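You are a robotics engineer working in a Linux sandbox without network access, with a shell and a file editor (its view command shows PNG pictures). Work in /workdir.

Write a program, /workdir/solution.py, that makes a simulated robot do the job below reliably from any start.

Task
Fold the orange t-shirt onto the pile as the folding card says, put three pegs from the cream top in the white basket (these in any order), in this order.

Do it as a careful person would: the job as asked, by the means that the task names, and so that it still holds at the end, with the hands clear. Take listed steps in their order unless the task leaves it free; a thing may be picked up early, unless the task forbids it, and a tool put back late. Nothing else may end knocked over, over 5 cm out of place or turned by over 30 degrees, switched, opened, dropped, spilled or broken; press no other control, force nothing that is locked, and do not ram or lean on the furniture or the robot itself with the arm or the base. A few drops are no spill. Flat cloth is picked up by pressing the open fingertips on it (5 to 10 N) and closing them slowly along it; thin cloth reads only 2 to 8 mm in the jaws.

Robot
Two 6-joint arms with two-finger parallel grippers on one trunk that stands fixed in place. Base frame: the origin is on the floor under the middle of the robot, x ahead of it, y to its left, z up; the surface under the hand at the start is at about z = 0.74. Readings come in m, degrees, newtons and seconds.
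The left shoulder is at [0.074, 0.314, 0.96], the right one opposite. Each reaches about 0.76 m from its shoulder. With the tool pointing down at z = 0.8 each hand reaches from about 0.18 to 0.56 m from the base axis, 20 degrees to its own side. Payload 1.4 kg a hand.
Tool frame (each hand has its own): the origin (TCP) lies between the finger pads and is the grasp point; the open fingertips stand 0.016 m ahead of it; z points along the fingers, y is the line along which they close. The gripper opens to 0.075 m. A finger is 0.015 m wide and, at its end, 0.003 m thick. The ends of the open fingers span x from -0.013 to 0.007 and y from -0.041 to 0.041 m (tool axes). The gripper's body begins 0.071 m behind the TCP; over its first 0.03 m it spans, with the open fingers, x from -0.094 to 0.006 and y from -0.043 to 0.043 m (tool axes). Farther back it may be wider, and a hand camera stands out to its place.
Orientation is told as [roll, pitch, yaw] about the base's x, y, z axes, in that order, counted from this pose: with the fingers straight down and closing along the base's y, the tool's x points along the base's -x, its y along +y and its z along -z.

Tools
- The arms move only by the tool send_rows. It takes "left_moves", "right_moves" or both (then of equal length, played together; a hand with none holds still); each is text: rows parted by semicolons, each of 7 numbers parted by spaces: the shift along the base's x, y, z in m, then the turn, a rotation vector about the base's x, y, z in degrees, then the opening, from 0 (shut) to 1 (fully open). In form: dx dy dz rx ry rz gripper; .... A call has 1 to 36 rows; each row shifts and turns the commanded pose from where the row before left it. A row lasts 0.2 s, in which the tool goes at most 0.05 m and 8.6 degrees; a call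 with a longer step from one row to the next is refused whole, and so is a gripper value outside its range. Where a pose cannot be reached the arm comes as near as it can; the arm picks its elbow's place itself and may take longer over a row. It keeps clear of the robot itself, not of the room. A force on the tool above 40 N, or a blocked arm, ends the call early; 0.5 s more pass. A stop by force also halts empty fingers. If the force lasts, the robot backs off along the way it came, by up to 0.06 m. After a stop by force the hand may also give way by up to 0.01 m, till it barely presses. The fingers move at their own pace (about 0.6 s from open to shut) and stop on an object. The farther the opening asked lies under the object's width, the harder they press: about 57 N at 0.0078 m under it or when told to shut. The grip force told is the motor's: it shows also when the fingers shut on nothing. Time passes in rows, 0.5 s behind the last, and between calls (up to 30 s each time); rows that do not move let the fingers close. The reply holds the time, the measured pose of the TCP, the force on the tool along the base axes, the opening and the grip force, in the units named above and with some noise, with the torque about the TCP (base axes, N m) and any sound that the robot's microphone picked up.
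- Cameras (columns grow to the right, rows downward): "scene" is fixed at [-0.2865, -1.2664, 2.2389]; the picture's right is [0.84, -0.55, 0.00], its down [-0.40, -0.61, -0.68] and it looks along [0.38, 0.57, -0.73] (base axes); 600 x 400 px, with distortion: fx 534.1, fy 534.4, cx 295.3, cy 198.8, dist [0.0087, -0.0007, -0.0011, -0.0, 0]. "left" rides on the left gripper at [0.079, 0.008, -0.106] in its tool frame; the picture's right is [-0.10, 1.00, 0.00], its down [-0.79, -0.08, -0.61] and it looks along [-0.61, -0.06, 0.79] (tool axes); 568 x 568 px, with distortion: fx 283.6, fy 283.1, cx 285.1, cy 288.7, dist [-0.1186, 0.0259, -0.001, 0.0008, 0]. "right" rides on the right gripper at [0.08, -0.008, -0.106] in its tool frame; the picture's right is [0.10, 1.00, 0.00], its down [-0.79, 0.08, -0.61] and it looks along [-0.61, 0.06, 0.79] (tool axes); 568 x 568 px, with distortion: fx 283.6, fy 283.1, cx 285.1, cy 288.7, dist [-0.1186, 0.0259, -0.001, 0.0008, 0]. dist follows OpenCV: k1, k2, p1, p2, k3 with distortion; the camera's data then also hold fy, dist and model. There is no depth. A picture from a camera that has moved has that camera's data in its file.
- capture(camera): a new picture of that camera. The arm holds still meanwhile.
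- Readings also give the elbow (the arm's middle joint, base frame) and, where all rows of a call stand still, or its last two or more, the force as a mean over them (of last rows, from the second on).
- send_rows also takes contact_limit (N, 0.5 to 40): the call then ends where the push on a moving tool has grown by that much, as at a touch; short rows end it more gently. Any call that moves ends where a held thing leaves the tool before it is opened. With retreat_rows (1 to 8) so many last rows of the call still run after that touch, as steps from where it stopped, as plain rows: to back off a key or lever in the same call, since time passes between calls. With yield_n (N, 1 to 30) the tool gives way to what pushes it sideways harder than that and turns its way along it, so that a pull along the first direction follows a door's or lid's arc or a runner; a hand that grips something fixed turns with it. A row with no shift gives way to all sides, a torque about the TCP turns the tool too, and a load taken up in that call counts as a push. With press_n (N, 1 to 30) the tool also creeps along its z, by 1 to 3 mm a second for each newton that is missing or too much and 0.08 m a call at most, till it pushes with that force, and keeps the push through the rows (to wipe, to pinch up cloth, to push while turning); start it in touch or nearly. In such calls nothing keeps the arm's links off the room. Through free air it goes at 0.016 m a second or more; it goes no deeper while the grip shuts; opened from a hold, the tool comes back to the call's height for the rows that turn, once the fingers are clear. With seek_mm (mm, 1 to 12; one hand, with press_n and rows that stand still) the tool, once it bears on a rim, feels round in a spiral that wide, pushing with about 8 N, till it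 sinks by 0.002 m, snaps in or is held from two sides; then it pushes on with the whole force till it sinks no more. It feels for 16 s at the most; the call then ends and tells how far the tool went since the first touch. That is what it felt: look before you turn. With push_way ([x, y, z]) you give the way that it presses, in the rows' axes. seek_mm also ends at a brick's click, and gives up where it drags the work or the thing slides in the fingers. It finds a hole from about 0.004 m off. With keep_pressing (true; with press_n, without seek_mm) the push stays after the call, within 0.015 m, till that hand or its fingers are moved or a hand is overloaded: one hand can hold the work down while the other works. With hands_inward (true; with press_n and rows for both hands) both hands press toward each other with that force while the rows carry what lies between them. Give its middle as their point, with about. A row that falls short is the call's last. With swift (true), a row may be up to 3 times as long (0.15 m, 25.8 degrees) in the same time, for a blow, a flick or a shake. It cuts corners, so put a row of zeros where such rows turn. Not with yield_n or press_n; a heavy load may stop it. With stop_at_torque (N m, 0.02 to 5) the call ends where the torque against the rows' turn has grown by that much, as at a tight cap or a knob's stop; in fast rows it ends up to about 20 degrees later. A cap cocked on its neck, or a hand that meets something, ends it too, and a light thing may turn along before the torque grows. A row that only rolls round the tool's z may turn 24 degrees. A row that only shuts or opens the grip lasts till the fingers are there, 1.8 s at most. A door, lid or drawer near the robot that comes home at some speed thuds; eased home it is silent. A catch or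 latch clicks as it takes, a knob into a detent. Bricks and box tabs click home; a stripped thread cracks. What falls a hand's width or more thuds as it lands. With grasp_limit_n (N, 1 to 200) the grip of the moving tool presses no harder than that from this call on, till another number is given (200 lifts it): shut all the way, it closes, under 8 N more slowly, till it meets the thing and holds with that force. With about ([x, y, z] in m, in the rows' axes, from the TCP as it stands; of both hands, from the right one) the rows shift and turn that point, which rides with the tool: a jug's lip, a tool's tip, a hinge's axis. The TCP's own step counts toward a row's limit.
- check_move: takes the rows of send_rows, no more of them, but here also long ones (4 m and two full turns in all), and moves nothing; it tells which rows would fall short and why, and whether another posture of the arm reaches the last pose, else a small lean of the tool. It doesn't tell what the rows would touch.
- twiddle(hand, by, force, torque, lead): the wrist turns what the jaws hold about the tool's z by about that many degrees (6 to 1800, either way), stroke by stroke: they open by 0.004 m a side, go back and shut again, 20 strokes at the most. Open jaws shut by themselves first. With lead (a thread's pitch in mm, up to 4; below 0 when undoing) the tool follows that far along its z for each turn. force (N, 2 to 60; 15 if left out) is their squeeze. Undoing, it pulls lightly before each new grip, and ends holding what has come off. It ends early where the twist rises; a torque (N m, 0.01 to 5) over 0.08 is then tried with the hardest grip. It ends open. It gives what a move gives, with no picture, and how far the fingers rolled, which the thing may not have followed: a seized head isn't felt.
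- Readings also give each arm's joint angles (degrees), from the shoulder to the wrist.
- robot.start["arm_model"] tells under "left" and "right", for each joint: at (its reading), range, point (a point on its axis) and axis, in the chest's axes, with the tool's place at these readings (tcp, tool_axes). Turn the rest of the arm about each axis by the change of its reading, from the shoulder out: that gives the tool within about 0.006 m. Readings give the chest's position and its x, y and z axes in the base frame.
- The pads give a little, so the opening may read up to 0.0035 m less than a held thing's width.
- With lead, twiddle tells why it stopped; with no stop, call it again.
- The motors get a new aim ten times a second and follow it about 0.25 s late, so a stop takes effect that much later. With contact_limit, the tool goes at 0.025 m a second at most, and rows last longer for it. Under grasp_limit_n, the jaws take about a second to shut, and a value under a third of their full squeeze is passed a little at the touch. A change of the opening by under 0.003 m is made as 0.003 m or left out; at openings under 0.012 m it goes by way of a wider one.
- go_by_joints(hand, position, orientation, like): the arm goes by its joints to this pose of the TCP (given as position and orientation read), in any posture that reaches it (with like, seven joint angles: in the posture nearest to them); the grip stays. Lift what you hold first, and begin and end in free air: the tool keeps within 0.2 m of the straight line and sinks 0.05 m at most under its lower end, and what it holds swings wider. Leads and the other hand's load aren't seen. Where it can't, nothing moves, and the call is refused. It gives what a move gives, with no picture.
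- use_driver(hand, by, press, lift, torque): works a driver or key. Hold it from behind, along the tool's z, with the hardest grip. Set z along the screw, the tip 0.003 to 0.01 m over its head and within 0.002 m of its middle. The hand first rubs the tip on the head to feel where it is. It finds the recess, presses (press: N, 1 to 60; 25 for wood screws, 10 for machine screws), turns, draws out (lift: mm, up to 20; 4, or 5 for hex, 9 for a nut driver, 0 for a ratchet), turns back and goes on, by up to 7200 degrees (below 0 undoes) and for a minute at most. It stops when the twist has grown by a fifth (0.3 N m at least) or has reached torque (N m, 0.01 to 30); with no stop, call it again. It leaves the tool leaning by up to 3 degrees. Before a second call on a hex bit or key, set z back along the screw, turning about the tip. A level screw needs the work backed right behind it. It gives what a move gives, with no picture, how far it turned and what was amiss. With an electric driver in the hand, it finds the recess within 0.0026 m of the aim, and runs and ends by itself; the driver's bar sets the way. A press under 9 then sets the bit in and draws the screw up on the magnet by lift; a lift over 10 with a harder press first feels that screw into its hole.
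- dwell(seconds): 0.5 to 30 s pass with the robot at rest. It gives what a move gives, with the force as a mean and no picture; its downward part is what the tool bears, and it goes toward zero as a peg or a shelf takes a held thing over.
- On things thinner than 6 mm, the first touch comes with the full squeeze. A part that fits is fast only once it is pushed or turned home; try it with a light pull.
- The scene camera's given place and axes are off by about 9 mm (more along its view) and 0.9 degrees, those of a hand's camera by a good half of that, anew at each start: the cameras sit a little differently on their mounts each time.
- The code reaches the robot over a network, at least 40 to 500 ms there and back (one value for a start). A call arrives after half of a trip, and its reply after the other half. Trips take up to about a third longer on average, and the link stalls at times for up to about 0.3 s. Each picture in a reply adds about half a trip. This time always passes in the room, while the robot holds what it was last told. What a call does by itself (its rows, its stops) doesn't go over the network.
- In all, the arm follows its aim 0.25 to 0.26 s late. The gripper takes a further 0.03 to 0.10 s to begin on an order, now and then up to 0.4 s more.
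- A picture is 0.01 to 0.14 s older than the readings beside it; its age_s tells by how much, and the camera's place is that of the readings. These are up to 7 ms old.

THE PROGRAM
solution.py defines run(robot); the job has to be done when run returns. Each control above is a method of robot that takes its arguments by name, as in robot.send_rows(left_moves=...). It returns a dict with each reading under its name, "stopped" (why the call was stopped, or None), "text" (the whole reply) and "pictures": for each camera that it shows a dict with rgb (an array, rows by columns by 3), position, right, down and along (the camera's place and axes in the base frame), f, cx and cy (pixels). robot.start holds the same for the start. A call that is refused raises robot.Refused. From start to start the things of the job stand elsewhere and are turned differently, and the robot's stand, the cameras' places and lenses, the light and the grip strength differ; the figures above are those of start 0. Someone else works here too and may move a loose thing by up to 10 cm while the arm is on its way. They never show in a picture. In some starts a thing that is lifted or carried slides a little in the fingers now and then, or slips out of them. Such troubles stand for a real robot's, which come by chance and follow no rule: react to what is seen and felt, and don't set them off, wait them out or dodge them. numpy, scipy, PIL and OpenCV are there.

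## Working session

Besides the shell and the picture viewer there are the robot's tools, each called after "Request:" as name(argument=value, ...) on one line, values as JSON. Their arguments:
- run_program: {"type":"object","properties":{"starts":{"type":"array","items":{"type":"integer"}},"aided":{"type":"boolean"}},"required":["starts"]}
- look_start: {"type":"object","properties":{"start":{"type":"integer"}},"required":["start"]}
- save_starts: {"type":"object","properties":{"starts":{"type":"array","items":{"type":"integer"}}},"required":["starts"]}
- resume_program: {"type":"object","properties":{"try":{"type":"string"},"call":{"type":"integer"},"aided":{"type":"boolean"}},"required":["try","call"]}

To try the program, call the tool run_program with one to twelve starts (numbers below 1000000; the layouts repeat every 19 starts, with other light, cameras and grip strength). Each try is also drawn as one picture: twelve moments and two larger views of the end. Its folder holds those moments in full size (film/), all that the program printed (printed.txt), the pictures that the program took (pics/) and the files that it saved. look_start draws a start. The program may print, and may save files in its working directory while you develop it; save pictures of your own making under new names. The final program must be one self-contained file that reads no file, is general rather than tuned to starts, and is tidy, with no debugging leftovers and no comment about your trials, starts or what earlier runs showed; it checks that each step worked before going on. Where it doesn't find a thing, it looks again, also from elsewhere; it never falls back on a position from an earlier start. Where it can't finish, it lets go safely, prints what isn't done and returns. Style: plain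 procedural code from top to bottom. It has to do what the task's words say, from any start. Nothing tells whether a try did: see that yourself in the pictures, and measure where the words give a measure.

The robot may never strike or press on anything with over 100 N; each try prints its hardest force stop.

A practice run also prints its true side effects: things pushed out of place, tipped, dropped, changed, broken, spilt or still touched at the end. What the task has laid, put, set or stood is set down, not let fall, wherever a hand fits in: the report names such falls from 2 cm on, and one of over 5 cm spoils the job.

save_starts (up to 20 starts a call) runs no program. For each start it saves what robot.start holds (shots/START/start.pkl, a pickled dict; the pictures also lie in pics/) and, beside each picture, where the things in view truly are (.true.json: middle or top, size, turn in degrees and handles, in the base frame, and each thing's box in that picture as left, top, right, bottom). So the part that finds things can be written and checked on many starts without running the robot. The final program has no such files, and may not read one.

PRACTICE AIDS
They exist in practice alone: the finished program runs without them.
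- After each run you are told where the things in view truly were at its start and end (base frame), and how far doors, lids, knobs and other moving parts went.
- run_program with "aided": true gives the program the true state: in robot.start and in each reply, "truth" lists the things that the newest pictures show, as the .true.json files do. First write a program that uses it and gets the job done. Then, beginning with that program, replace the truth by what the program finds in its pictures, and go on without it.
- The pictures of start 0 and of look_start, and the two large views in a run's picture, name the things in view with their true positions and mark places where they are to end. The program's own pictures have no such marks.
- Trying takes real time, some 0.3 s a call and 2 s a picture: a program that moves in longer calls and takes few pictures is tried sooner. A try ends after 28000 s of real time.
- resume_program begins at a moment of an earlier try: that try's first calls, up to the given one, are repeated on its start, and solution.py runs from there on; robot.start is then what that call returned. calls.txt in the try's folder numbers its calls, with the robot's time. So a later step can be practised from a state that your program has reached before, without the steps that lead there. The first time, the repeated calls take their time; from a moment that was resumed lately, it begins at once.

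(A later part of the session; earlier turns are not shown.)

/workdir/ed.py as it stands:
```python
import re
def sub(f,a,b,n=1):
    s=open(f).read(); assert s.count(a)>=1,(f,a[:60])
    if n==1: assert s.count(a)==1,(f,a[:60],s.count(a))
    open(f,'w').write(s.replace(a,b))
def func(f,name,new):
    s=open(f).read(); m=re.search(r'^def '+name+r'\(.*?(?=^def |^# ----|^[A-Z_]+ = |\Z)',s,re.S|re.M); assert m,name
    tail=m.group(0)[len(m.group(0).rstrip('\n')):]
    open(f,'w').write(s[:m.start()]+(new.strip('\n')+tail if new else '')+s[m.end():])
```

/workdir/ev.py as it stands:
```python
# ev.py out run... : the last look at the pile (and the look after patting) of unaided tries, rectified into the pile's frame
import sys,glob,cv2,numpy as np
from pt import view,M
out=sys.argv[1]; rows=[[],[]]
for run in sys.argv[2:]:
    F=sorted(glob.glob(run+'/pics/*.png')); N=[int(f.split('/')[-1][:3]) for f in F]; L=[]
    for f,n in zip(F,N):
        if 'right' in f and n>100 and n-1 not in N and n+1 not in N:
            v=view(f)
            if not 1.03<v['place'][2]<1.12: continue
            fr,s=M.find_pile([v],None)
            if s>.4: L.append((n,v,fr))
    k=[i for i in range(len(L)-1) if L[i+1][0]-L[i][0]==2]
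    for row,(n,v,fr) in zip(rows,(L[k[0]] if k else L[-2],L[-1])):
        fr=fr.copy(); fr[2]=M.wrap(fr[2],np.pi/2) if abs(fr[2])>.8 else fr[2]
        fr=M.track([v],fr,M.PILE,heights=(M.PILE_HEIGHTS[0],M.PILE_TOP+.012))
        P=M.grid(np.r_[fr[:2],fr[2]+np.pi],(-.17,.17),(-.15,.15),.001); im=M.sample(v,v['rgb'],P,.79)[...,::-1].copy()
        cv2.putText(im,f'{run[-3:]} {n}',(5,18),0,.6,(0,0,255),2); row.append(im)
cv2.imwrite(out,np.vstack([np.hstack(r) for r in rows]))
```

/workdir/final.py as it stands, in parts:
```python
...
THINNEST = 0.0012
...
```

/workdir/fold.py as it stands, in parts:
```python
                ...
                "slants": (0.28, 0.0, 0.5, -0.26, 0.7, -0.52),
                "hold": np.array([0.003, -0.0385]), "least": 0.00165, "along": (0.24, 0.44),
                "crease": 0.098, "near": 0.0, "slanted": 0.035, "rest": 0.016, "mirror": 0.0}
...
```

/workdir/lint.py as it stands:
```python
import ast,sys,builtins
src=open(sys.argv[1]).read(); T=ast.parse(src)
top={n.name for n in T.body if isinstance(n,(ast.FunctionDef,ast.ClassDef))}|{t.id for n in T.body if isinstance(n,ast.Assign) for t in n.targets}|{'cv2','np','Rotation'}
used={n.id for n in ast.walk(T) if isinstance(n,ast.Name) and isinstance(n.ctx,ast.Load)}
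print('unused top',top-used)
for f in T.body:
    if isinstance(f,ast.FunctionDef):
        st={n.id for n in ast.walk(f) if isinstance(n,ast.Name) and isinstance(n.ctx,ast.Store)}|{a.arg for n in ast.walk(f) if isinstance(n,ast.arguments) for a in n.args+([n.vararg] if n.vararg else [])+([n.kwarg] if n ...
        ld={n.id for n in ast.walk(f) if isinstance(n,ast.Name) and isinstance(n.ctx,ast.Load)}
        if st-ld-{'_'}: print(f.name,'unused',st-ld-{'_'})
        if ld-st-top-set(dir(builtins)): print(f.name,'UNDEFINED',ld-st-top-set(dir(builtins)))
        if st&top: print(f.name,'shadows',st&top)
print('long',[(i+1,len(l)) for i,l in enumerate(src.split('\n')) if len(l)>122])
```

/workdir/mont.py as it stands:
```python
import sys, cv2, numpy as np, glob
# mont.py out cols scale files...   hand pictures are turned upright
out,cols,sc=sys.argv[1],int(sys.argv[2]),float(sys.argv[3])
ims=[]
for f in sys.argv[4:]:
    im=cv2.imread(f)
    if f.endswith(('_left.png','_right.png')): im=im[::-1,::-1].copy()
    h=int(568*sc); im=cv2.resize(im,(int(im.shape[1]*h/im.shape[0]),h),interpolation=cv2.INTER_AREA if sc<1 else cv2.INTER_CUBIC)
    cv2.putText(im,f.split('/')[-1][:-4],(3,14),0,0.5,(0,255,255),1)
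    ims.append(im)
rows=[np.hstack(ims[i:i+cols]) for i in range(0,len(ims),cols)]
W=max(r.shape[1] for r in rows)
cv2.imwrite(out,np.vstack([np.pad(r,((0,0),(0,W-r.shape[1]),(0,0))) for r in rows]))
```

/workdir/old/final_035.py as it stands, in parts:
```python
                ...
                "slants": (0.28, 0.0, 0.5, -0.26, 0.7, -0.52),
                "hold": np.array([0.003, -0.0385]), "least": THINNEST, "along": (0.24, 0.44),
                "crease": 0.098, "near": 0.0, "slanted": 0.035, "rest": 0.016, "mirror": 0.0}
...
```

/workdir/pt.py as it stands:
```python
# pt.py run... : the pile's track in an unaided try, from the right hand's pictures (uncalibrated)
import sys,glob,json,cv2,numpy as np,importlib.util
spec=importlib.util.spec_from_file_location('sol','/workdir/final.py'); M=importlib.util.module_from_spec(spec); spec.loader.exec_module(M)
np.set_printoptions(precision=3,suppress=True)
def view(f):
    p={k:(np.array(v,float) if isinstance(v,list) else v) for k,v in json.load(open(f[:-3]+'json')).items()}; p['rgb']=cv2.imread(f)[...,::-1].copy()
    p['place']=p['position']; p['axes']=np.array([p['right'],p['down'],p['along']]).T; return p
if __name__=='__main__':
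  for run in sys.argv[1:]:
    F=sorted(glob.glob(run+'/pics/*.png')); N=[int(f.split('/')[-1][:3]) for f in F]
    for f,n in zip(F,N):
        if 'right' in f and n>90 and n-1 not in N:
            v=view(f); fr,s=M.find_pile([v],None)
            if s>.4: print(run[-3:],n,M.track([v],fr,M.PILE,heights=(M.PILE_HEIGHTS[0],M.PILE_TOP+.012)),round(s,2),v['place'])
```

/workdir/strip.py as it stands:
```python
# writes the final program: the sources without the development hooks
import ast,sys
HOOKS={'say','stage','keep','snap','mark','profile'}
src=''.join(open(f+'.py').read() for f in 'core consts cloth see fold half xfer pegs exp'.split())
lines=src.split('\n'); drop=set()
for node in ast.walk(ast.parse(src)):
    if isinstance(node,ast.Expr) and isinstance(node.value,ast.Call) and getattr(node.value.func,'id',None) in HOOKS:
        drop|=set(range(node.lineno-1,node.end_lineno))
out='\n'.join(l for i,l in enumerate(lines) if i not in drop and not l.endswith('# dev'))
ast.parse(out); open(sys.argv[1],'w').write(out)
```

```bash
cd /workdir && python3 ev.py v/a.png runs/041*; cat runs/041*/printed.txt; cat > es.py <<'E'
import sys,cv2,glob,numpy as np
ims=[]
for r in sys.argv[1:]:
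    f=sorted(glob.glob(r+'/film/*.png'))[-1]; a=cv2.imread(f); cv2.putText(a,r[-3:],(5,20),0,.7,(0,0,255),2); ims.append(a)
cv2.imwrite('v/b.png',np.vstack([np.hstack(ims[:3]),np.hstack(ims[3:])]))
E
python3 es.py runs/041*
```

```text
Not done well: a part of the t-shirt sticks out from the pile.
```

View /workdir/v/a.png

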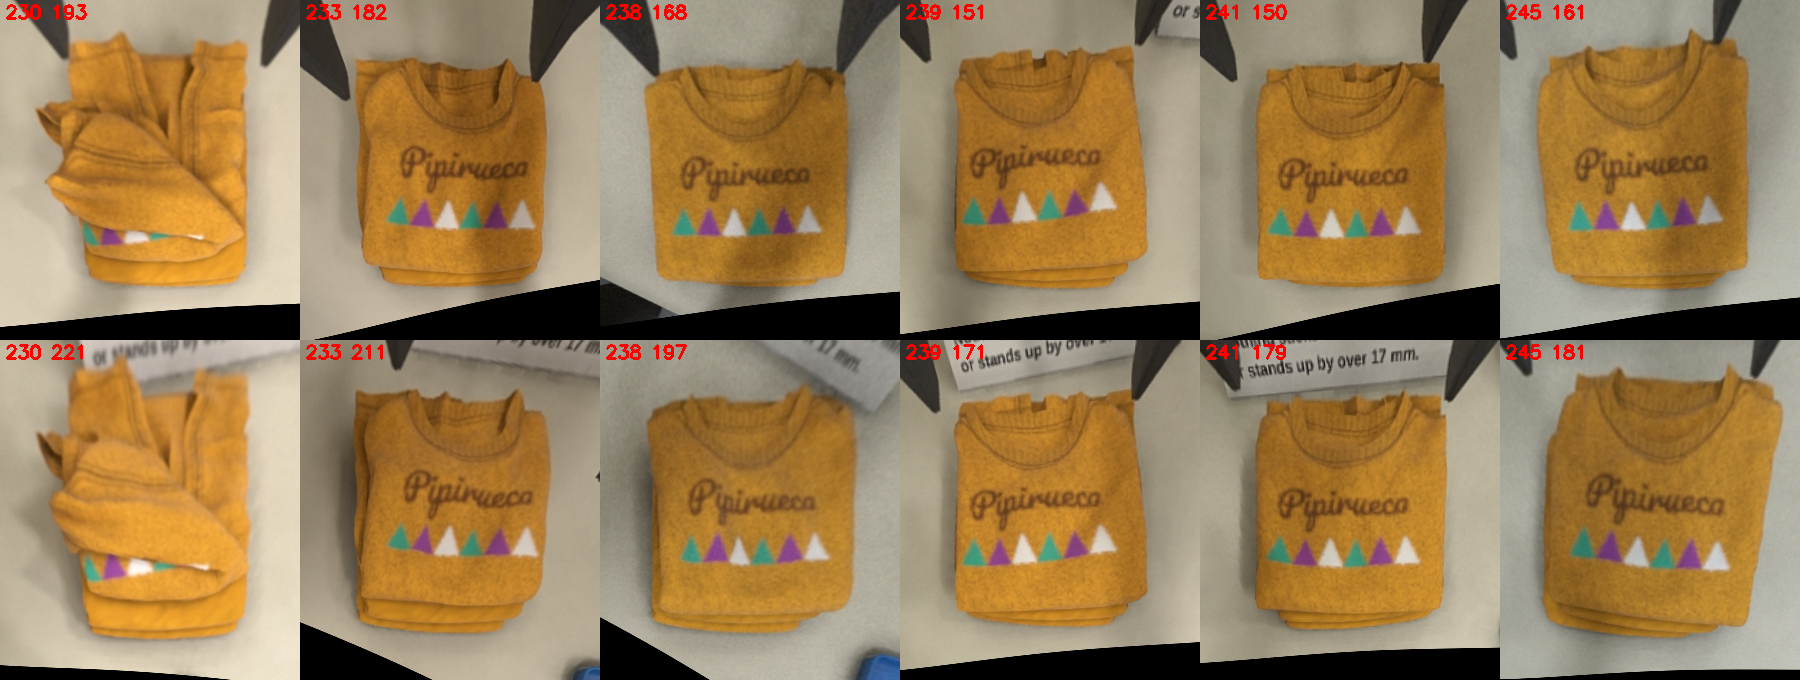

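```bash
cd /workdir && P=runs/041_start230/pics; ls $P | grep png | tr '\n' ' ' | cut -c400-1100; echo; awk '{printf "%s:%s:%s ", $1,$2,substr($4,1,1)}' runs/041_start230/calls.txt | cut -c1200-2300; echo; F=$(ls $P/*.png | awk -F/ '{n=substr($4,1,3)+0; if(n>=86&&n<=193)print}'); echo $F | wc -w; python3 mont.py v/a.png 6 0.56 $(echo $F | tr ' ' '\n' | tail -18); sed -n 1310,1352p final.py
```

```text
ht.png 102_left.png 104_right.png 114_left.png 115_right.png 120_left.png 121_right.png 130_left.png 131_right.png 139_left.png 140_right.png 142_right.png 152_right.png 154_left.png 155_right.png 157_left.png 158_right.png 180_left.png 181_right.png 188_right.png 193_right.png 195_right.png 204_right.png 212_right.png 221_right.png 223_left.png 224_right.png 226_left.png 227_right.png 230_left.png 233_left.png 236_left.png 244_left.png 246_left.png 255_left.png 258_left.png 265_left.png 268_left.png 277_right.png 281_right.png 296_left.png 299_left.png 306_left.png 309_left.png 317_left.png 318_right.png 320_left.png 321_right.png 323_left.png 

:244.8:s 116:246.5:s 117:248.4:s 118:253.2:s 119:254.5:s 120:256.0:s 121:258.0:s 122:258.4:c 123:260.9:s 124:261.4:c 125:262.0:c 126:264.9:s 127:265.3:c 128:265.9:c 129:270.9:s 130:273.4:s 131:276.3:s 132:278.2:s 133:289.3:s 134:290.7:s 135:292.6:s 136:294.7:s 137:297.9:s 138:303.9:s 139:305.8:s 140:307.1:s 141:309.1:s 142:311.0:s 143:315.3:s 144:321.2:s 145:324.6:s 146:325.0:c 147:325.7:c 148:331.3:s 149:335.3:s 150:338.1:s 151:342.3:s 152:345.8:s 153:346.3:c 154:354.8:s 155:361.1:s 156:363.0:s 157:363.4:c 158:365.0:s 159:365.4:c 160:370.1:s 161:371.8:s 162:373.4:s 163:375.1:s 164:376.7:s 165:378.8:s 166:383.6:s 167:384.0:c 168:388.7:s 169:390.4:s 170:392.0:s 171:393.8:s 172:395.3:s 173:397.2:s 174:402.0:s 175:402.4:c 176:407.4:s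 177:409.2:s 178:410.7:s 179:412.4:s 180:414.1:s 181:416.2:s 182:421.4:s 183:421.9:c 184:424.3:s 185:424.7:c 186:425.3:c 187:428.0:s 188:428.4:c 189:429.0:c 190:432.2:s 191:432.7:c 192:436.2:s 193:439.3:s 194:439.7:c 195:441.7:s 196:443.0:s 197:443.5:c 198:445.0:s 199:446.1:s 200:449.5:s 201:451.7:s 202:453.4:s 203:457.1:s 204:457.5:c 205:463.0:s 206:463.4:c 

22
def end_grasp(job, hand, frame, edge, lane, opening, roll):
    """A pinch with one finger just off the cloth's near end and the other on it, leaning no more than the reach asks."""
    u = edge + opening / 2 - 0.005
    poses = [side_by_side(frame, u, CLOTH, lane, further)[hand] for further in np.arange(0, 0.3, 0.04)]
    poses = [(tip, rolled(within_roll(job, hand, tip, axes, 0.12), heading(frame[2]), roll)) for tip, axes in poses]
    tip, axes = within_reach(job, hand, *max(poses, key=lambda pose: min(inverse(job[hand], *pose)[1], 0.07)))
    return tip[:2], axes, opening


def pinch_end(job, views, frame, end, least):
    """Pinches all layers at both corners of the near end, which lies about at the frame's origin.

    Returns the frame between the hands, how far that lies left of the cloth's middle line, half the distance between
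    the hands, and how much more cloth they hold than a first attempt would; or None.
    """
    middle, width = centred(views, frame, (0.0, 0.1), end["heights"])
    frame = np.r_[to_world(middle, [0.03, 0]) - 0.03 * heading(frame[2]), frame[2]]
    lane = np.clip(width / 2 - 0.031, 0.055, 0.063)
    uv = edges_facing(views, frame, np.pi, (TABLE + 0.004, TABLE + 0.008), 0.5)
    seen = {hand: uv[(np.abs(uv - [0, SIDE[hand] * (lane + 0.005)]) < [0.04, 0.011]).all(1), 0] for hand in HANDS}
    edges = {hand: np.median(u) if len(u) else 0.0 for hand, u in seen.items()}
    places = pinch(job, dict.fromkeys(HANDS, least),
                   lambda hand, deeper: end_grasp(job, hand, frame, edges[hand], max(lane - deeper / 2, 0.052),
                                                  min(end["opening"] + deeper, 0.066), end["roll"]),
                   end["floor"], end["hover"], (heading(frame[2]), end["roll"]))
    if places is None:
        return None
    left, right = (to_frame(frame, places[hand][0])[1] for hand in HANDS)
    u = np.mean([to_frame(frame, true_pose(job, hand)[0])[0] for hand in HANDS])
    more = {hand: places[hand][2] - end["opening"] for hand in HANDS}
    return shifted(frame, u, (left + right) / 2), (left + right) / 2, (left - right) / 2, more


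def carry_end(job, way):
    """Both hands carry the end that they hold through these (frame, z, half the distance between the hands)."""
    paths = {hand: [] for hand in HANDS}
    for i, (frame, z, v) in enumerate(way, 1):
        for hand, (tip, axes) in side_by_side(frame, 0.0, z, v).items():
            axes = between(job[hand]["goal"] + (0,), (tip, axes, 0), min(i / 4, 1))[1]
            paths[hand].append(within_reach(job, hand, tip, within_roll(job, hand, tip, axes), 0.7) + (0.0,))
    if not (carry(job, paths) and holding(job, HANDS)):
        raise Trouble("the hands could not carry the t-shirt's end")
```

View /workdir/v/a.png

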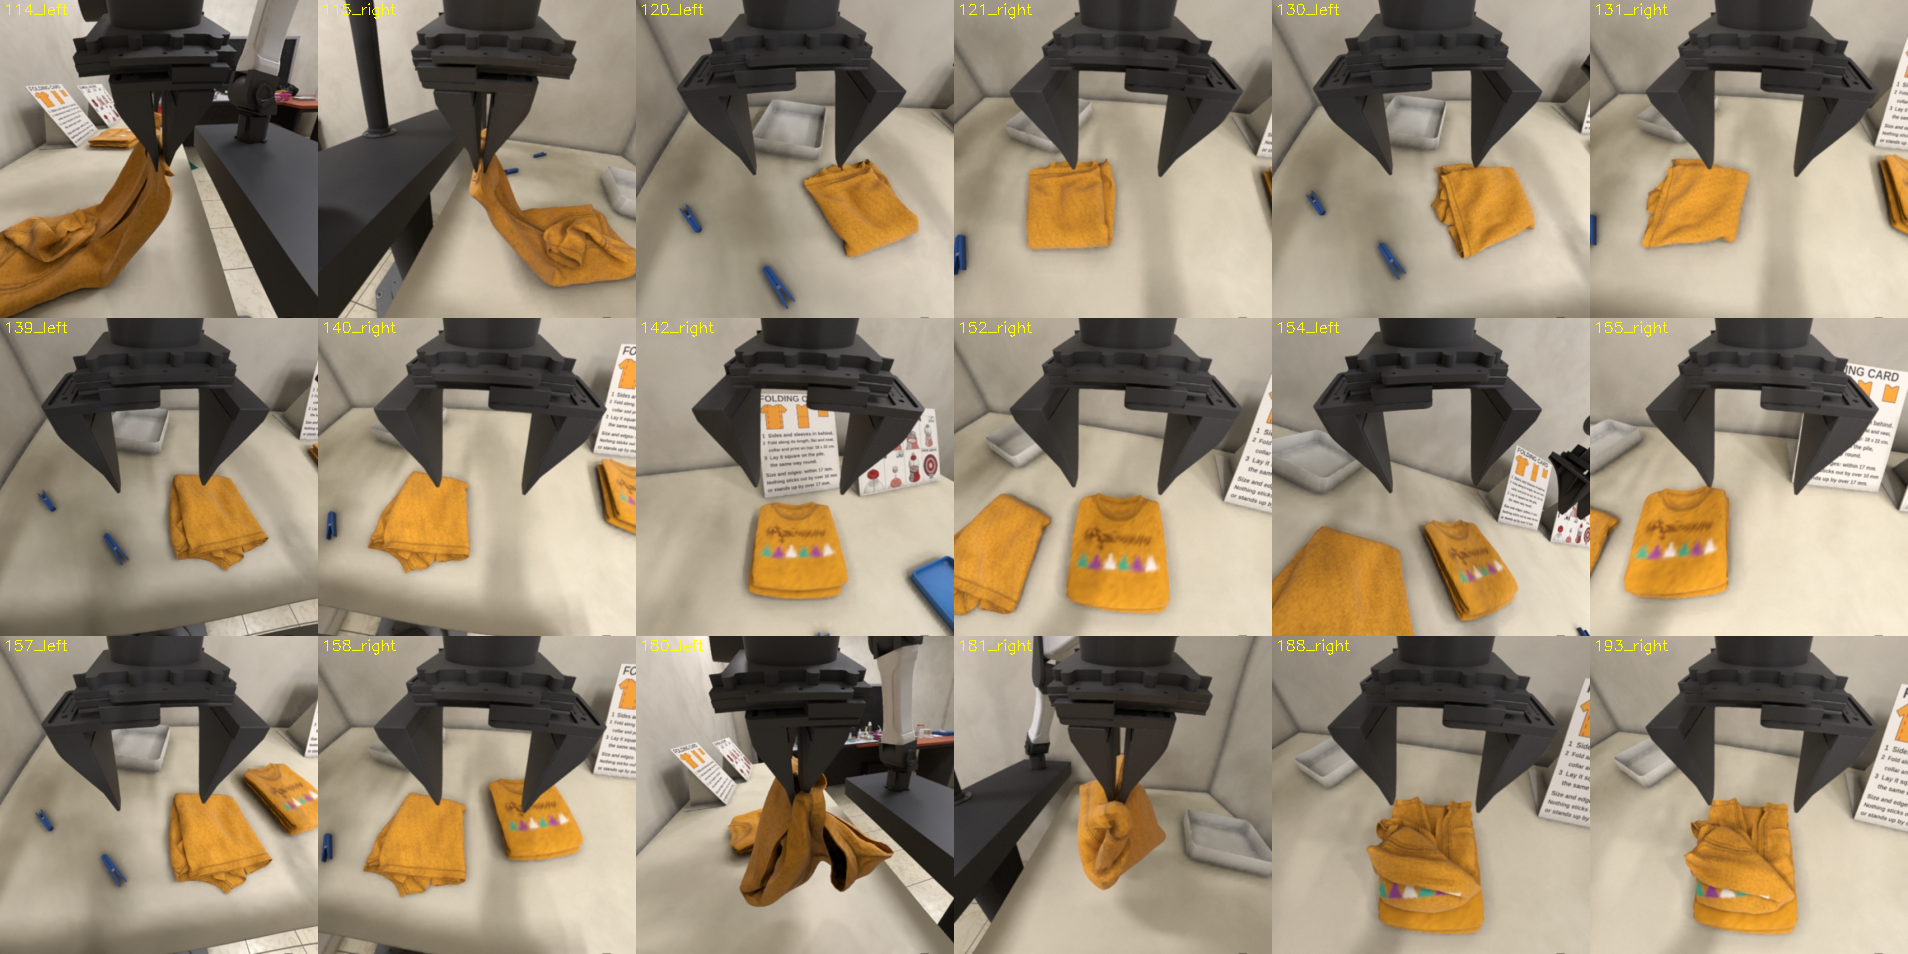

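```bash
cd /workdir && P=runs/041_start230/pics; ls $P | grep png | tr '\n' ' ' | cut -c200-420; echo; awk '{printf "%s:%s:%s ", $1,$2,substr($4,1,1)}' runs/041_start230/calls.txt | cut -c230-1200; echo; F=$(ls $P/*.png | awk -F/ '{n=substr($4,1,3)+0; if(n>=30&&n<=104)print}'); python3 mont.py v/a.png 4 0.8 $(echo $F | tr ' ' '\n' | tail -12); for s in 233 238 239 241 245; do ls runs/041_start$s/pics | grep png | cut -c1-3 | tr '\n' ' ' | cut -c70-200; echo; done
```

```text
png 026_right.png 028_left.png 029_right.png 032_left.png 033_right.png 035_left.png 036_right.png 039_left.png 040_right.png 050_left.png 051_right.png 060_left.png 061_right.png 090_left.png 092_right.png 102_left.png 1

.7:c 26:38.3:s 27:38.8:c 28:39.5:c 29:42.3:s 30:42.7:c 31:43.4:c 32:47.2:s 33:47.7:c 34:48.3:c 35:53.0:s 36:55.0:s 37:56.3:s 38:60.4:s 39:62.9:s 40:66.9:s 41:67.4:c 42:68.1:c 43:71.7:s 44:74.1:s 45:77.1:s 46:78.3:s 47:79.6:s 48:82.6:s 49:83.1:c 50:83.8:c 51:88.1:s 52:90.0:s 53:92.0:s 54:93.8:s 55:95.2:s 56:96.8:s 57:98.8:s 58:104.8:s 59:106.5:s 60:107.9:s 61:109.6:s 62:111.5:s 63:113.4:s 64:115.6:s 65:116.9:s 66:118.6:s 67:120.5:s 68:122.5:s 69:126.5:s 70:129.2:s 71:133.0:s 72:133.5:c 73:134.1:c 74:141.2:s 75:143.2:s 76:148.6:s 77:149.9:s 78:151.3:s 79:152.9:s 80:157.4:s 81:157.8:c 82:158.5:c 83:163.5:s 84:165.5:s 85:168.2:s 86:174.1:s 87:175.7:s 88:181.6:s 89:184.5:s 90:184.9:c 91:185.6:c 92:189.7:s 93:192.4:s 94:196.4:s 95:196.8:c 96:197.5:c 97:203.4:s 98:205.3:s 99:209.5:s 100:210.6:s 101:212.2:s 102:215.2:s 103:215.7:c 104:216.3:c 105:221.2:s 106:223.1:s 107:227.5:s 108:228.7:s 109:230.4:s 110:233.6:s 111:234.0:c 112:234.7:c 113:238.7:s 114:239.1:c 115:

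31 034 035 037 038 041 042 055 056 065 066 085 086 096 097 108 109 114 115 124 125 133 134 137 146 148 149 151 152 169 170 177 182 

29 032 033 043 044 053 054 064 065 076 077 085 086 092 093 102 103 111 112 115 124 133 141 143 144 146 148 155 156 163 168 170 179 

29 032 033 043 044 053 054 063 064 075 076 084 085 090 091 100 101 110 111 113 123 125 126 128 129 137 138 146 151 153 162 171 173 

29 032 033 043 044 053 054 064 065 075 076 084 085 090 091 100 101 110 111 113 123 125 126 129 130 137 138 145 150 152 161 170 179 

29 032 033 043 044 053 054 064 065 076 077 085 086 091 092 101 102 111 112 114 124 126 127 129 130 148 149 156 161 163 172 181 183 
```

View /workdir/v/a.png

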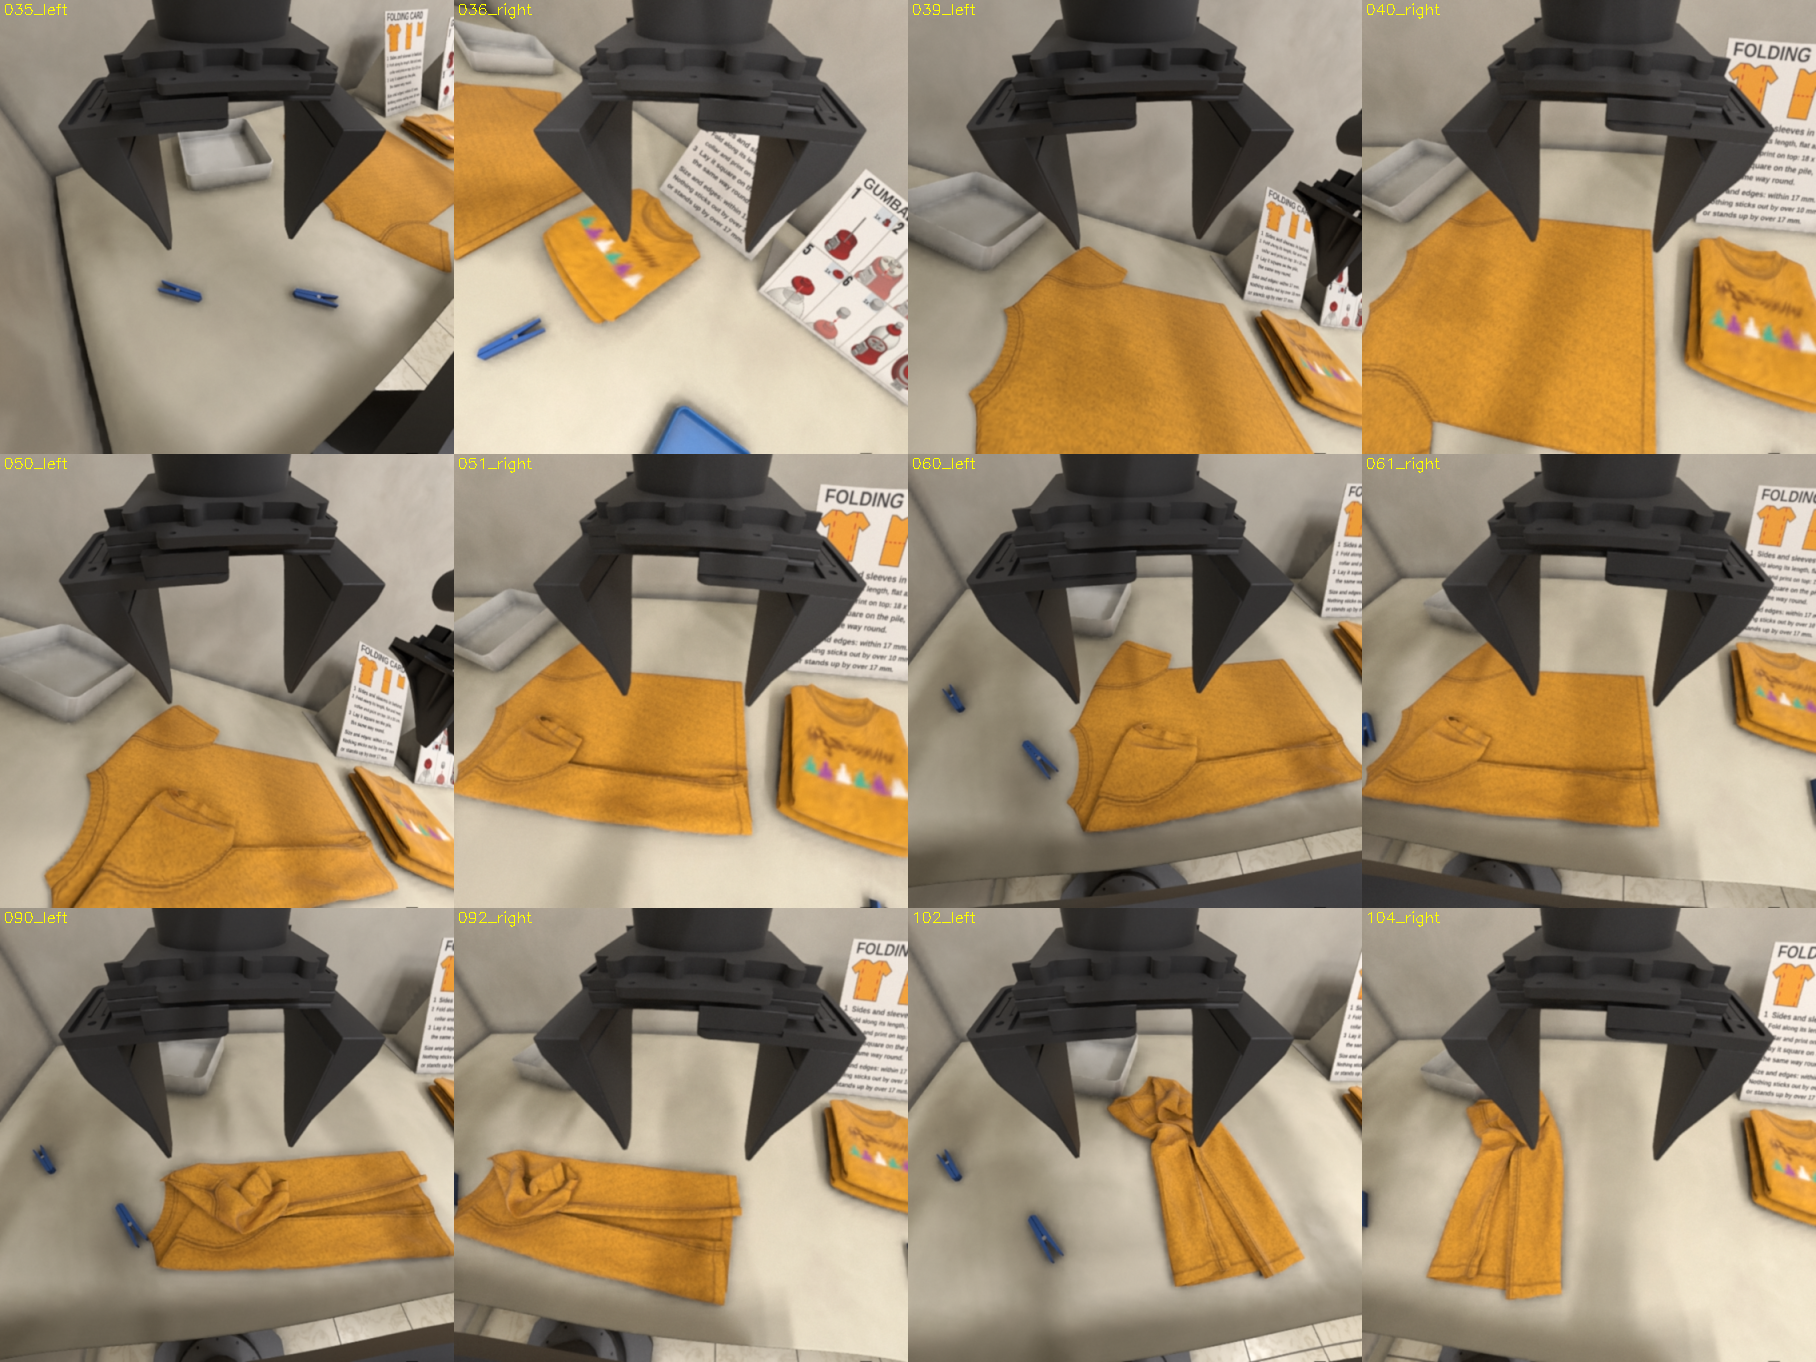

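```bash
cd /workdir && python3 - <<'E'
from ed import *
sub('fold.py','''"least": 0.00165, "along"''','''"least": THINNEST, "along"''')
E
python3 strip.py final.py; python3 lint.py final.py; diff final.py old/final_035.py; cp final.py solution.py; for f in core cloth see fold half xfer pegs exp dev; do cp $f.py old/${f}_042.py; done; cp final.py old/final_042.py
```

```text
unused top {'run'}
long []
1156,1159c1156
<     """The parts of this side that still lie outside the crease, each with its outermost spot.
< 
<     A part that has been drawn in is slack, so it has to be carried farther than its spot suggests.
<     """
---
>     """The parts of this side that still lie outside the crease, each with its outermost spot."""
1167,1168c1164
<             slack = np.clip(1.5 * (part["spot"][1] - spot[1]), 0.0, 0.035)
<             parts[hand] = dict(part, spot=spot, hold=part["hold"] + [0, slack], inward=np.array([0.0, -1.0]))
---
>             parts[hand] = dict(part, spot=spot, inward=np.array([0.0, -1.0]))
```

Request:
run_program(starts=[247,248,249,250,251,252])

```text
start 247: the program ran to its end; ended at 424 s after 243 calls; force stops 0; side effects: none; picture: runs/042_start247/film.png
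truly, at the start (base frame, m): orange t-shirt middle [0.465, -0.079, 0.742], its own corners (two of the hem, then the upper outer ends) [[0.63, -0.312, 0.742], [0.297, -0.309, 0.742], [0.213, 0.038, 0.743], [0.718, 0.034, 0.743]], the middle of its top edge [0.466, 0.124, 0.742], 100% lying open; peg middle [0.22, -0.562, 0.746], turned -78.0 degrees; white basket top [0.424, 0.294, 0.744], turned -95.0 degrees; peg middle [0.338, 0.467, 0.746], turned -148.0 degrees; peg middle [0.436, 0.449, 0.746], turned 176.0 degrees; folded orange t-shirt middle [0.397, -0.503, 0.771], turned -92.0 degrees; folded orange t-shirt middle [0.395, -0.503, 0.75], turned -95.0 degrees; white basket middle [0.424, 0.294, 0.765], turned -95.0 degrees; blue scrap tray middle [0.28, -0.71, 0.751], turned -90.0 degrees
truly, at the end (base frame, m): orange t-shirt middle [0.402, -0.486, 0.792], its own corners (two of the hem, then the upper outer ends) [[0.504, -0.501, 0.801], [0.509, -0.515, 0.798], [0.408, -0.448, 0.794], [0.423, -0.52, 0.79]], the middle of its top edge [0.496, -0.5, 0.801], 27% lying open; peg middle [0.402, 0.3, 0.75], turned -180.0 degrees; white basket top [0.424, 0.3, 0.744], turned -94.0 degrees; peg middle [0.417, 0.352, 0.75], turned -171.0 degrees; peg middle [0.468, 0.256, 0.75], turned -9.0 degrees; folded orange t-shirt middle [0.399, -0.503, 0.771], turned -93.0 degrees; white basket middle [0.424, 0.3, 0.765], turned -94.0 degrees; folded orange t-shirt middle [0.396, -0.506, 0.75], turned -97.0 degrees; blue scrap tray middle [0.28, -0.71, 0.751], turned -90.0 degrees

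start 248: the program ran to its end; ended at 475 s after 260 calls; force stops 0; side effects: none; picture: runs/042_start248/film.png
truly, at the start (base frame, m): orange t-shirt middle [0.466, -0.179, 0.742], its own corners (two of the hem, then the upper outer ends) [[0.589, -0.437, 0.742], [0.261, -0.378, 0.742], [0.238, -0.021, 0.743], [0.735, -0.111, 0.743]], the middle of its top edge [0.502, 0.02, 0.742], 100% lying open; peg middle [0.259, -0.539, 0.746], turned -105.0 degrees; peg middle [0.449, 0.437, 0.746], turned 30.0 degrees; peg middle [0.571, 0.237, 0.746], turned 105.0 degrees
truly, at the end (base frame, m): orange t-shirt middle [0.428, -0.584, 0.792], its own corners (two of the hem, then the upper outer ends) [[0.534, -0.595, 0.795], [0.516, -0.657, 0.792], [0.463, -0.564, 0.797], [0.432, -0.611, 0.786]], the middle of its top edge [0.52, -0.611, 0.793], 28% lying open; peg middle [0.662, 0.443, 0.75], turned -10.0 degrees; white basket top [0.685, 0.414, 0.744], turned 77.0 degrees; peg middle [0.639, 0.393, 0.75], turned 164.0 degrees; peg middle [0.732, 0.37, 0.75], turned 94.0 degrees; folded orange t-shirt middle [0.442, -0.578, 0.771], turned -111.0 degrees; folded orange t-shirt middle [0.444, -0.558, 0.75], turned -110.0 degrees; blue scrap tray middle [0.28, -0.81, 0.751], turned -90.0 degrees

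start 249: the program ran to its end; ended at 564 s after 293 calls; force stops 0; side effects: none; picture: runs/042_start249/film.png
truly, at the start (base frame, m): orange t-shirt middle [0.465, -0.279, 0.742], its own corners (two of the hem, then the upper outer ends) [[0.622, -0.517, 0.742], [0.289, -0.503, 0.742], [0.218, -0.153, 0.743], [0.722, -0.175, 0.743]], the middle of its top edge [0.474, -0.076, 0.742], 100% lying open; peg middle [0.271, -0.639, 0.746], turned -20.0 degrees; white basket top [0.717, 0.04, 0.744], turned -107.0 degrees; peg middle [0.444, 0.275, 0.746], turned 43.0 degrees; peg middle [0.324, 0.097, 0.746], turned -136.0 degrees
truly, at the end (base frame, m): orange t-shirt middle [0.481, -0.649, 0.792], its own corners (two of the hem, then the upper outer ends) [[0.542, -0.646, 0.802], [0.586, -0.724, 0.793], [0.487, -0.612, 0.794], [0.485, -0.67, 0.787]], the middle of its top edge [0.572, -0.666, 0.804], 28% lying open; peg middle [0.693, 0.083, 0.75], turned -20.0 degrees; white basket top [0.716, 0.04, 0.744], turned -107.0 degrees; peg middle [0.662, 0.042, 0.75], turned 156.0 degrees; peg middle [0.669, 0.058, 0.751], turned 158.0 degrees; folded orange t-shirt middle [0.476, -0.647, 0.771], turned -102.0 degrees; folded orange t-shirt middle [0.475, -0.655, 0.75], turned -104.0 degrees

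start 250: the program ran to its end; ended at 507 s after 247 calls; force stops 0; side effects: none; picture: runs/042_start250/film.png
truly, at the start (base frame, m): orange t-shirt middle [0.465, 0.009, 0.742], its own corners (two of the hem, then the upper outer ends) [[0.295, 0.238, 0.742], [0.629, 0.243, 0.742], [0.719, -0.103, 0.743], [0.214, -0.109, 0.743]], the middle of its top edge [0.468, -0.194, 0.742], 100% lying open; peg middle [0.537, -0.613, 0.746], turned 54.0 degrees; white basket top [0.444, 0.425, 0.744], turned -81.0 degrees; peg middle [0.255, 0.39, 0.746], turned 168.0 degrees; peg middle [0.411, 0.652, 0.746], turned -37.0 degrees; blue scrap tray middle [0.28, -0.61, 0.751], turned -90.0 degrees; folded orange t-shirt middle [0.376, -0.388, 0.771], turned -80.0 degrees; folded orange t-shirt middle [0.375, -0.378, 0.75], turned -83.0 degrees; new wheel middle [0.265, -0.745, 0.75], turned -90.0 degrees; white basket middle [0.444, 0.425, 0.765], turned -81.0 degrees; folding card middle [0.725, -0.421, 0.881], turned -103.0 degrees; gumball machine leaflet middle [0.679, -0.815, 0.873], turned -90.0 degrees
truly, at the end (base frame, m): orange t-shirt middle [0.374, -0.391, 0.792], its own corners (two of the hem, then the upper outer ends) [[0.48, -0.346, 0.796], [0.484, -0.395, 0.796], [0.404, -0.367, 0.786], [0.375, -0.403, 0.797]], the middle of its top edge [0.463, -0.368, 0.795], 27% lying open; peg middle [0.446, 0.419, 0.75], turned 16.0 degrees; white basket top [0.444, 0.425, 0.744], turned -81.0 degrees; peg middle [0.471, 0.387, 0.75], turned -169.0 degrees; peg middle [0.458, 0.416, 0.762], turned -165.0 degrees; folded orange t-shirt middle [0.381, -0.394, 0.771], turned -84.0 degrees; folded orange t-shirt middle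 [0.381, -0.389, 0.75], turned -87.0 degrees; white basket middle [0.444, 0.425, 0.765], turned -81.0 degrees; blue scrap tray middle [0.28, -0.61, 0.751], turned -90.0 degrees

start 251: the program ran to its end; ended at 442 s after 242 calls; force stops 0; side effects: none; picture: runs/042_start251/film.png
truly, at the start (base frame, m): orange t-shirt middle [0.466, 0.021, 0.742], its own corners (two of the hem, then the upper outer ends) [[0.588, -0.237, 0.742], [0.261, -0.177, 0.742], [0.239, 0.18, 0.743], [0.735, 0.088, 0.743]], the middle of its top edge [0.503, 0.22, 0.742], 100% lying open; peg middle [0.406, 0.571, 0.746], turned -41.0 degrees; white basket top [0.664, 0.392, 0.744], turned -13.0 degrees; peg middle [0.339, 0.445, 0.746], turned 64.0 degrees; peg middle [0.517, -0.586, 0.746], turned 110.0 degrees; folded orange t-shirt middle [0.399, -0.384, 0.771], turned -90.0 degrees; folded orange t-shirt middle [0.397, -0.382, 0.75], turned -93.0 degrees; blue scrap tray middle [0.28, -0.61, 0.751], turned -90.0 degrees; new wheel middle [0.265, -0.745, 0.75], turned -90.0 degrees; folding card middle [0.762, -0.398, 0.881], turned -88.0 degrees
truly, at the end (base frame, m): orange t-shirt middle [0.396, -0.382, 0.792], its own corners (two of the hem, then the upper outer ends) [[0.504, -0.372, 0.792], [0.503, -0.409, 0.794], [0.413, -0.326, 0.796], [0.421, -0.429, 0.79]], the middle of its top edge [0.495, -0.391, 0.792], 27% lying open; peg middle [0.645, 0.409, 0.75], turned -169.0 degrees; white basket top [0.668, 0.393, 0.744], turned -13.0 degrees; peg middle [0.617, 0.354, 0.75], turned 6.0 degrees; peg middle [0.646, 0.455, 0.75], turned 172.0 degrees; folded orange t-shirt middle [0.403, -0.381, 0.771], turned -94.0 degrees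; folded orange t-shirt middle [0.402, -0.383, 0.75], turned -96.0 degrees; blue scrap tray middle [0.28, -0.61, 0.751], turned -90.0 degrees

start 252: the program ran to its end; ended at 582 s after 327 calls; force stops 0; side effects: none; picture: runs/042_start252/film.png
truly, at the start (base frame, m): orange t-shirt middle [0.465, -0.242, 0.742], its own corners (two of the hem, then the upper outer ends) [[0.309, -0.002, 0.742], [0.642, -0.018, 0.742], [0.711, -0.368, 0.743], [0.207, -0.344, 0.743]], the middle of its top edge [0.455, -0.444, 0.742], 100% lying open; peg middle [0.44, 0.153, 0.746], turned 57.0 degrees; white basket top [0.76, 0.244, 0.744], turned 2.0 degrees; peg middle [0.249, -0.604, 0.746], turned 11.0 degrees; peg middle [0.431, 0.439, 0.746], turned 162.0 degrees
truly, at the end (base frame, m): orange t-shirt middle [0.437, -0.619, 0.792], its own corners (two of the hem, then the upper outer ends) [[0.538, -0.568, 0.796], [0.545, -0.619, 0.792], [0.452, -0.568, 0.793], [0.443, -0.632, 0.793]], the middle of its top edge [0.535, -0.609, 0.793], 26% lying open; peg middle [0.71, 0.285, 0.751], turned 180.0 degrees; white basket top [0.749, 0.243, 0.744], turned 3.0 degrees; peg middle [0.716, 0.252, 0.75], turned 0.0 degrees; peg middle [0.71, 0.298, 0.751], turned 178.0 degrees; folded orange t-shirt middle [0.454, -0.616, 0.771], turned -77.0 degrees; folded orange t-shirt middle [0.45, -0.609, 0.75], turned -82.0 degrees; blue scrap tray middle [0.28, -0.86, 0.751], turned -90.0 degrees
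Trying again: a peg has slipped out of the fingers
Not done: the pegs are not in the basket: not all three pegs are in the basket
```

```bash
cd /workdir && python3 ev.py v/a.png runs/042*; cat runs/042*/printed.txt; python3 es.py runs/042*
```

```text
Trying again: a peg has slipped out of the fingers
Not done: the pegs are not in the basket: not all three pegs are in the basket
```

View /workdir/v/a.png

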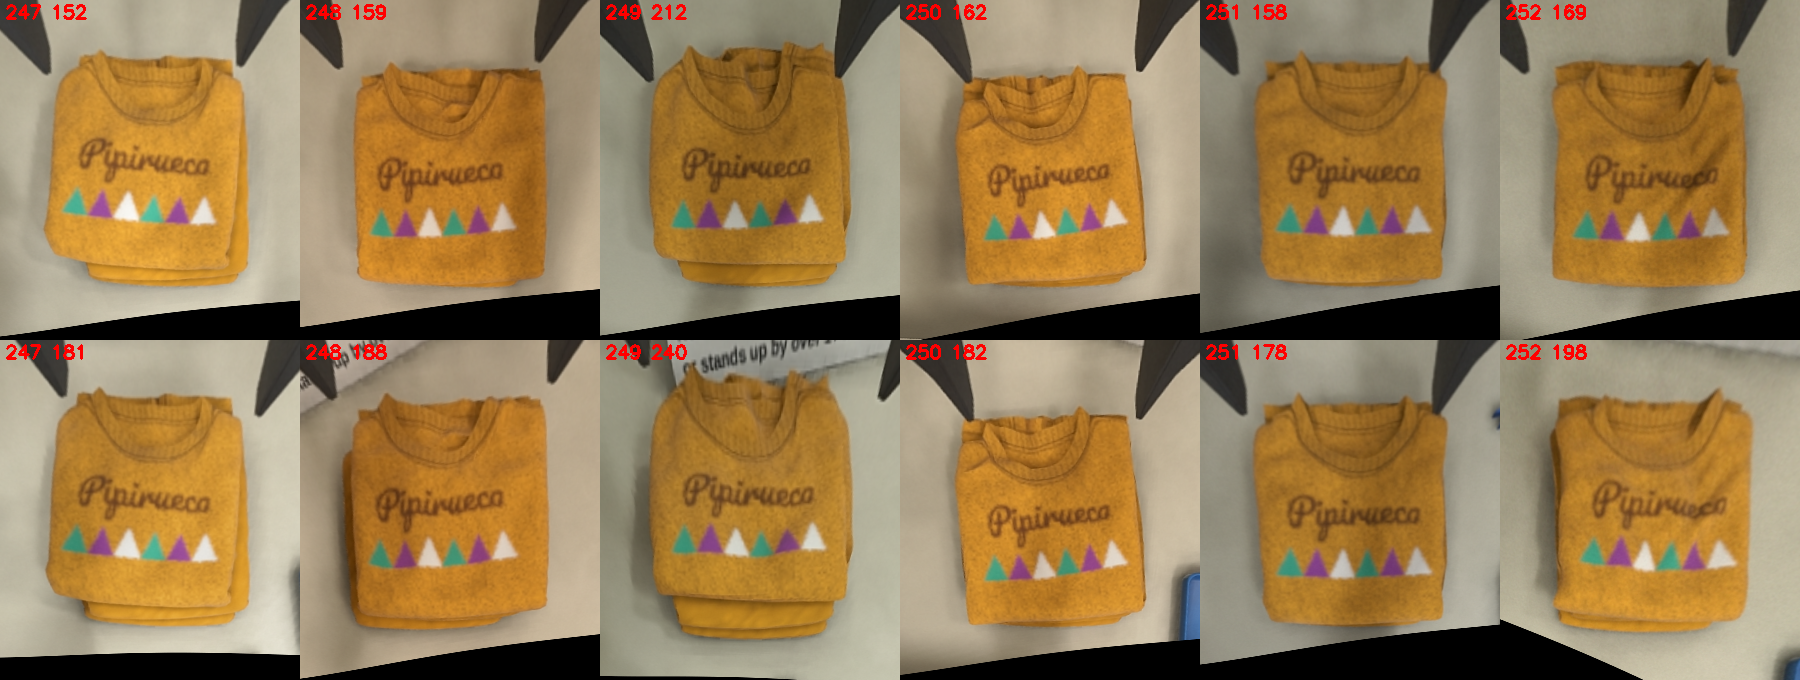

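```bash
cd /workdir && sed -n '/^def gather_pegs/,/^def run/p;/^def blue_things/,/^def look_around/p' final.py; P=runs/042_start252/pics; ls $P | grep png | tail -42 | cut -c1-5 | tr '\n' ' '; python3 mont.py v/a.png 4 0.8 $(ls $P/*left.png | tail -6) runs/042_start247/pics/152_right.png runs/042_start247/pics/181_right.png; python3 - <<'E'
import numpy as np
# shirt's middle, hem corners and neck in the upper pile shirt's frame (mm)
D={247:([.402,-.486],[.399,-.503],-93),248:([.428,-.584],[.442,-.578],-111),249:([.481,-.649],[.476,-.647],-102),250:([.374,-.391],[.381,-.394],-84),251:([.396,-.382],[.403,-.381],-94),252:([.437,-.619],[.454,-.616],-77)}
for k,(s,p,y) in D.items():
    a=np.radians(y+90); d=np.subtract(s,p); print(k,round(1000*(d@[np.cos(a),np.sin(a)])),round(1000*(d@[-np.sin(a),np.cos(a)])))
E
```

```text
def blue_things(view, z=TABLE):
    """Each blue thing that the picture shows on this level: its frame, its half length and half width."""
    blue = (tint(view) > 0.55) & (smooth(view)[..., 2] > 1.15 * smooth(view)[..., 1])
    _, labels, stats, _ = cv2.connectedComponentsWithStats(
        cv2.morphologyEx(blue.astype(np.uint8), cv2.MORPH_CLOSE, np.ones((5, 5), np.uint8)))
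    things = []
    for label, (left, top, width, height, area) in enumerate(stats[1:], 1):
        if area < 40 or min(left, top) < 2 or left + width > labels.shape[1] - 2 or top + height > labels.shape[0] - 2:
            continue
        points = on_level(view, sight_lines(view, np.argwhere(labels == label)[:, ::-1]), z + 0.007)[:, :2]
        frame = np.r_[points.mean(0), bearing(np.linalg.eigh(np.cov(points.T))[1][:, 1])]
        low, high = np.percentile(to_frame(frame, points), [0.5, 99.5], axis=0)
        if np.linalg.norm(at(frame, z) - view["place"]) < 0.7:
            things.append((np.r_[to_world(frame, (low + high) / 2), frame[2]], (high - low) / 2))
    return things


def find_pegs(views):
    """The pegs' frames, best seen first, and the other blue things."""
    things = [thing for view in views for thing in blue_things(view)]
    others = [(frame, half) for frame, half in things if 0.03 < half[1] and half[0] < 0.12]
    pegs = []
    for frame, half in sorted(things, key=lambda thing: abs(thing[1][0] - PEG[0]) + abs(thing[1][1] - PEG[1])):
        known = others + [(peg, PEG) for peg in pegs]
        if 0.018 < half[0] < 0.052 and half[1] < 0.022 and clearance(known, frame[None, :2]) > 0.01:
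            pegs.append(frame)
    return pegs, others


def look_around(job, round_):
def gather_pegs(job):
    """Brings pegs to the basket till three are in it and the pictures show no loose one."""
    laid = 0
    for round_ in range(7):
        views = look_around(job, round_ // 2)
        locate_basket(job, views)
        views.append(look_at(job, "left", job["basket"][:2], 0.0, 0.26))
        if locate_basket(job, views) == np.inf:
            continue
        job["pegs"], job["others"] = find_pegs(views)
        loose = [peg for peg in job["pegs"] if not in_basket(job, peg)]
        if not loose and max(laid, len(job["pegs"])) >= 3:
            return
        park(job, HANDS)
        for peg in sorted(loose, key=lambda peg: (len(tried_at(job, peg)), -peg[1])):
            try:
                bring_peg(job, peg)
                laid += 1
            except Trouble as trouble:
                print("Trying again:", trouble)
                free_hands(job)
                break
    raise Trouble("not all three pegs are in the basket")


# ---------------------------------------------------------------- the job

def run(robot):
240_r 242_l 245_l 249_l 256_l 258_l 260_l 263_l 271_r 275_r 290_l 292_l 295_l 298_l 301_l 309_l 311_l 322_l 323_r 325_l 326_r 328_l 331_l 332_r 334_l 335_r 337_l 341_l 342_r 344_l 345_r 347_l 350_l 351_r 353_l 354_r 356_l 359_l 360_r 362_l 363_r 366_l 247 2 17
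248 -11 -11
249 5 -1
250 -7 4
251 -7 -1
252 -17 1
```

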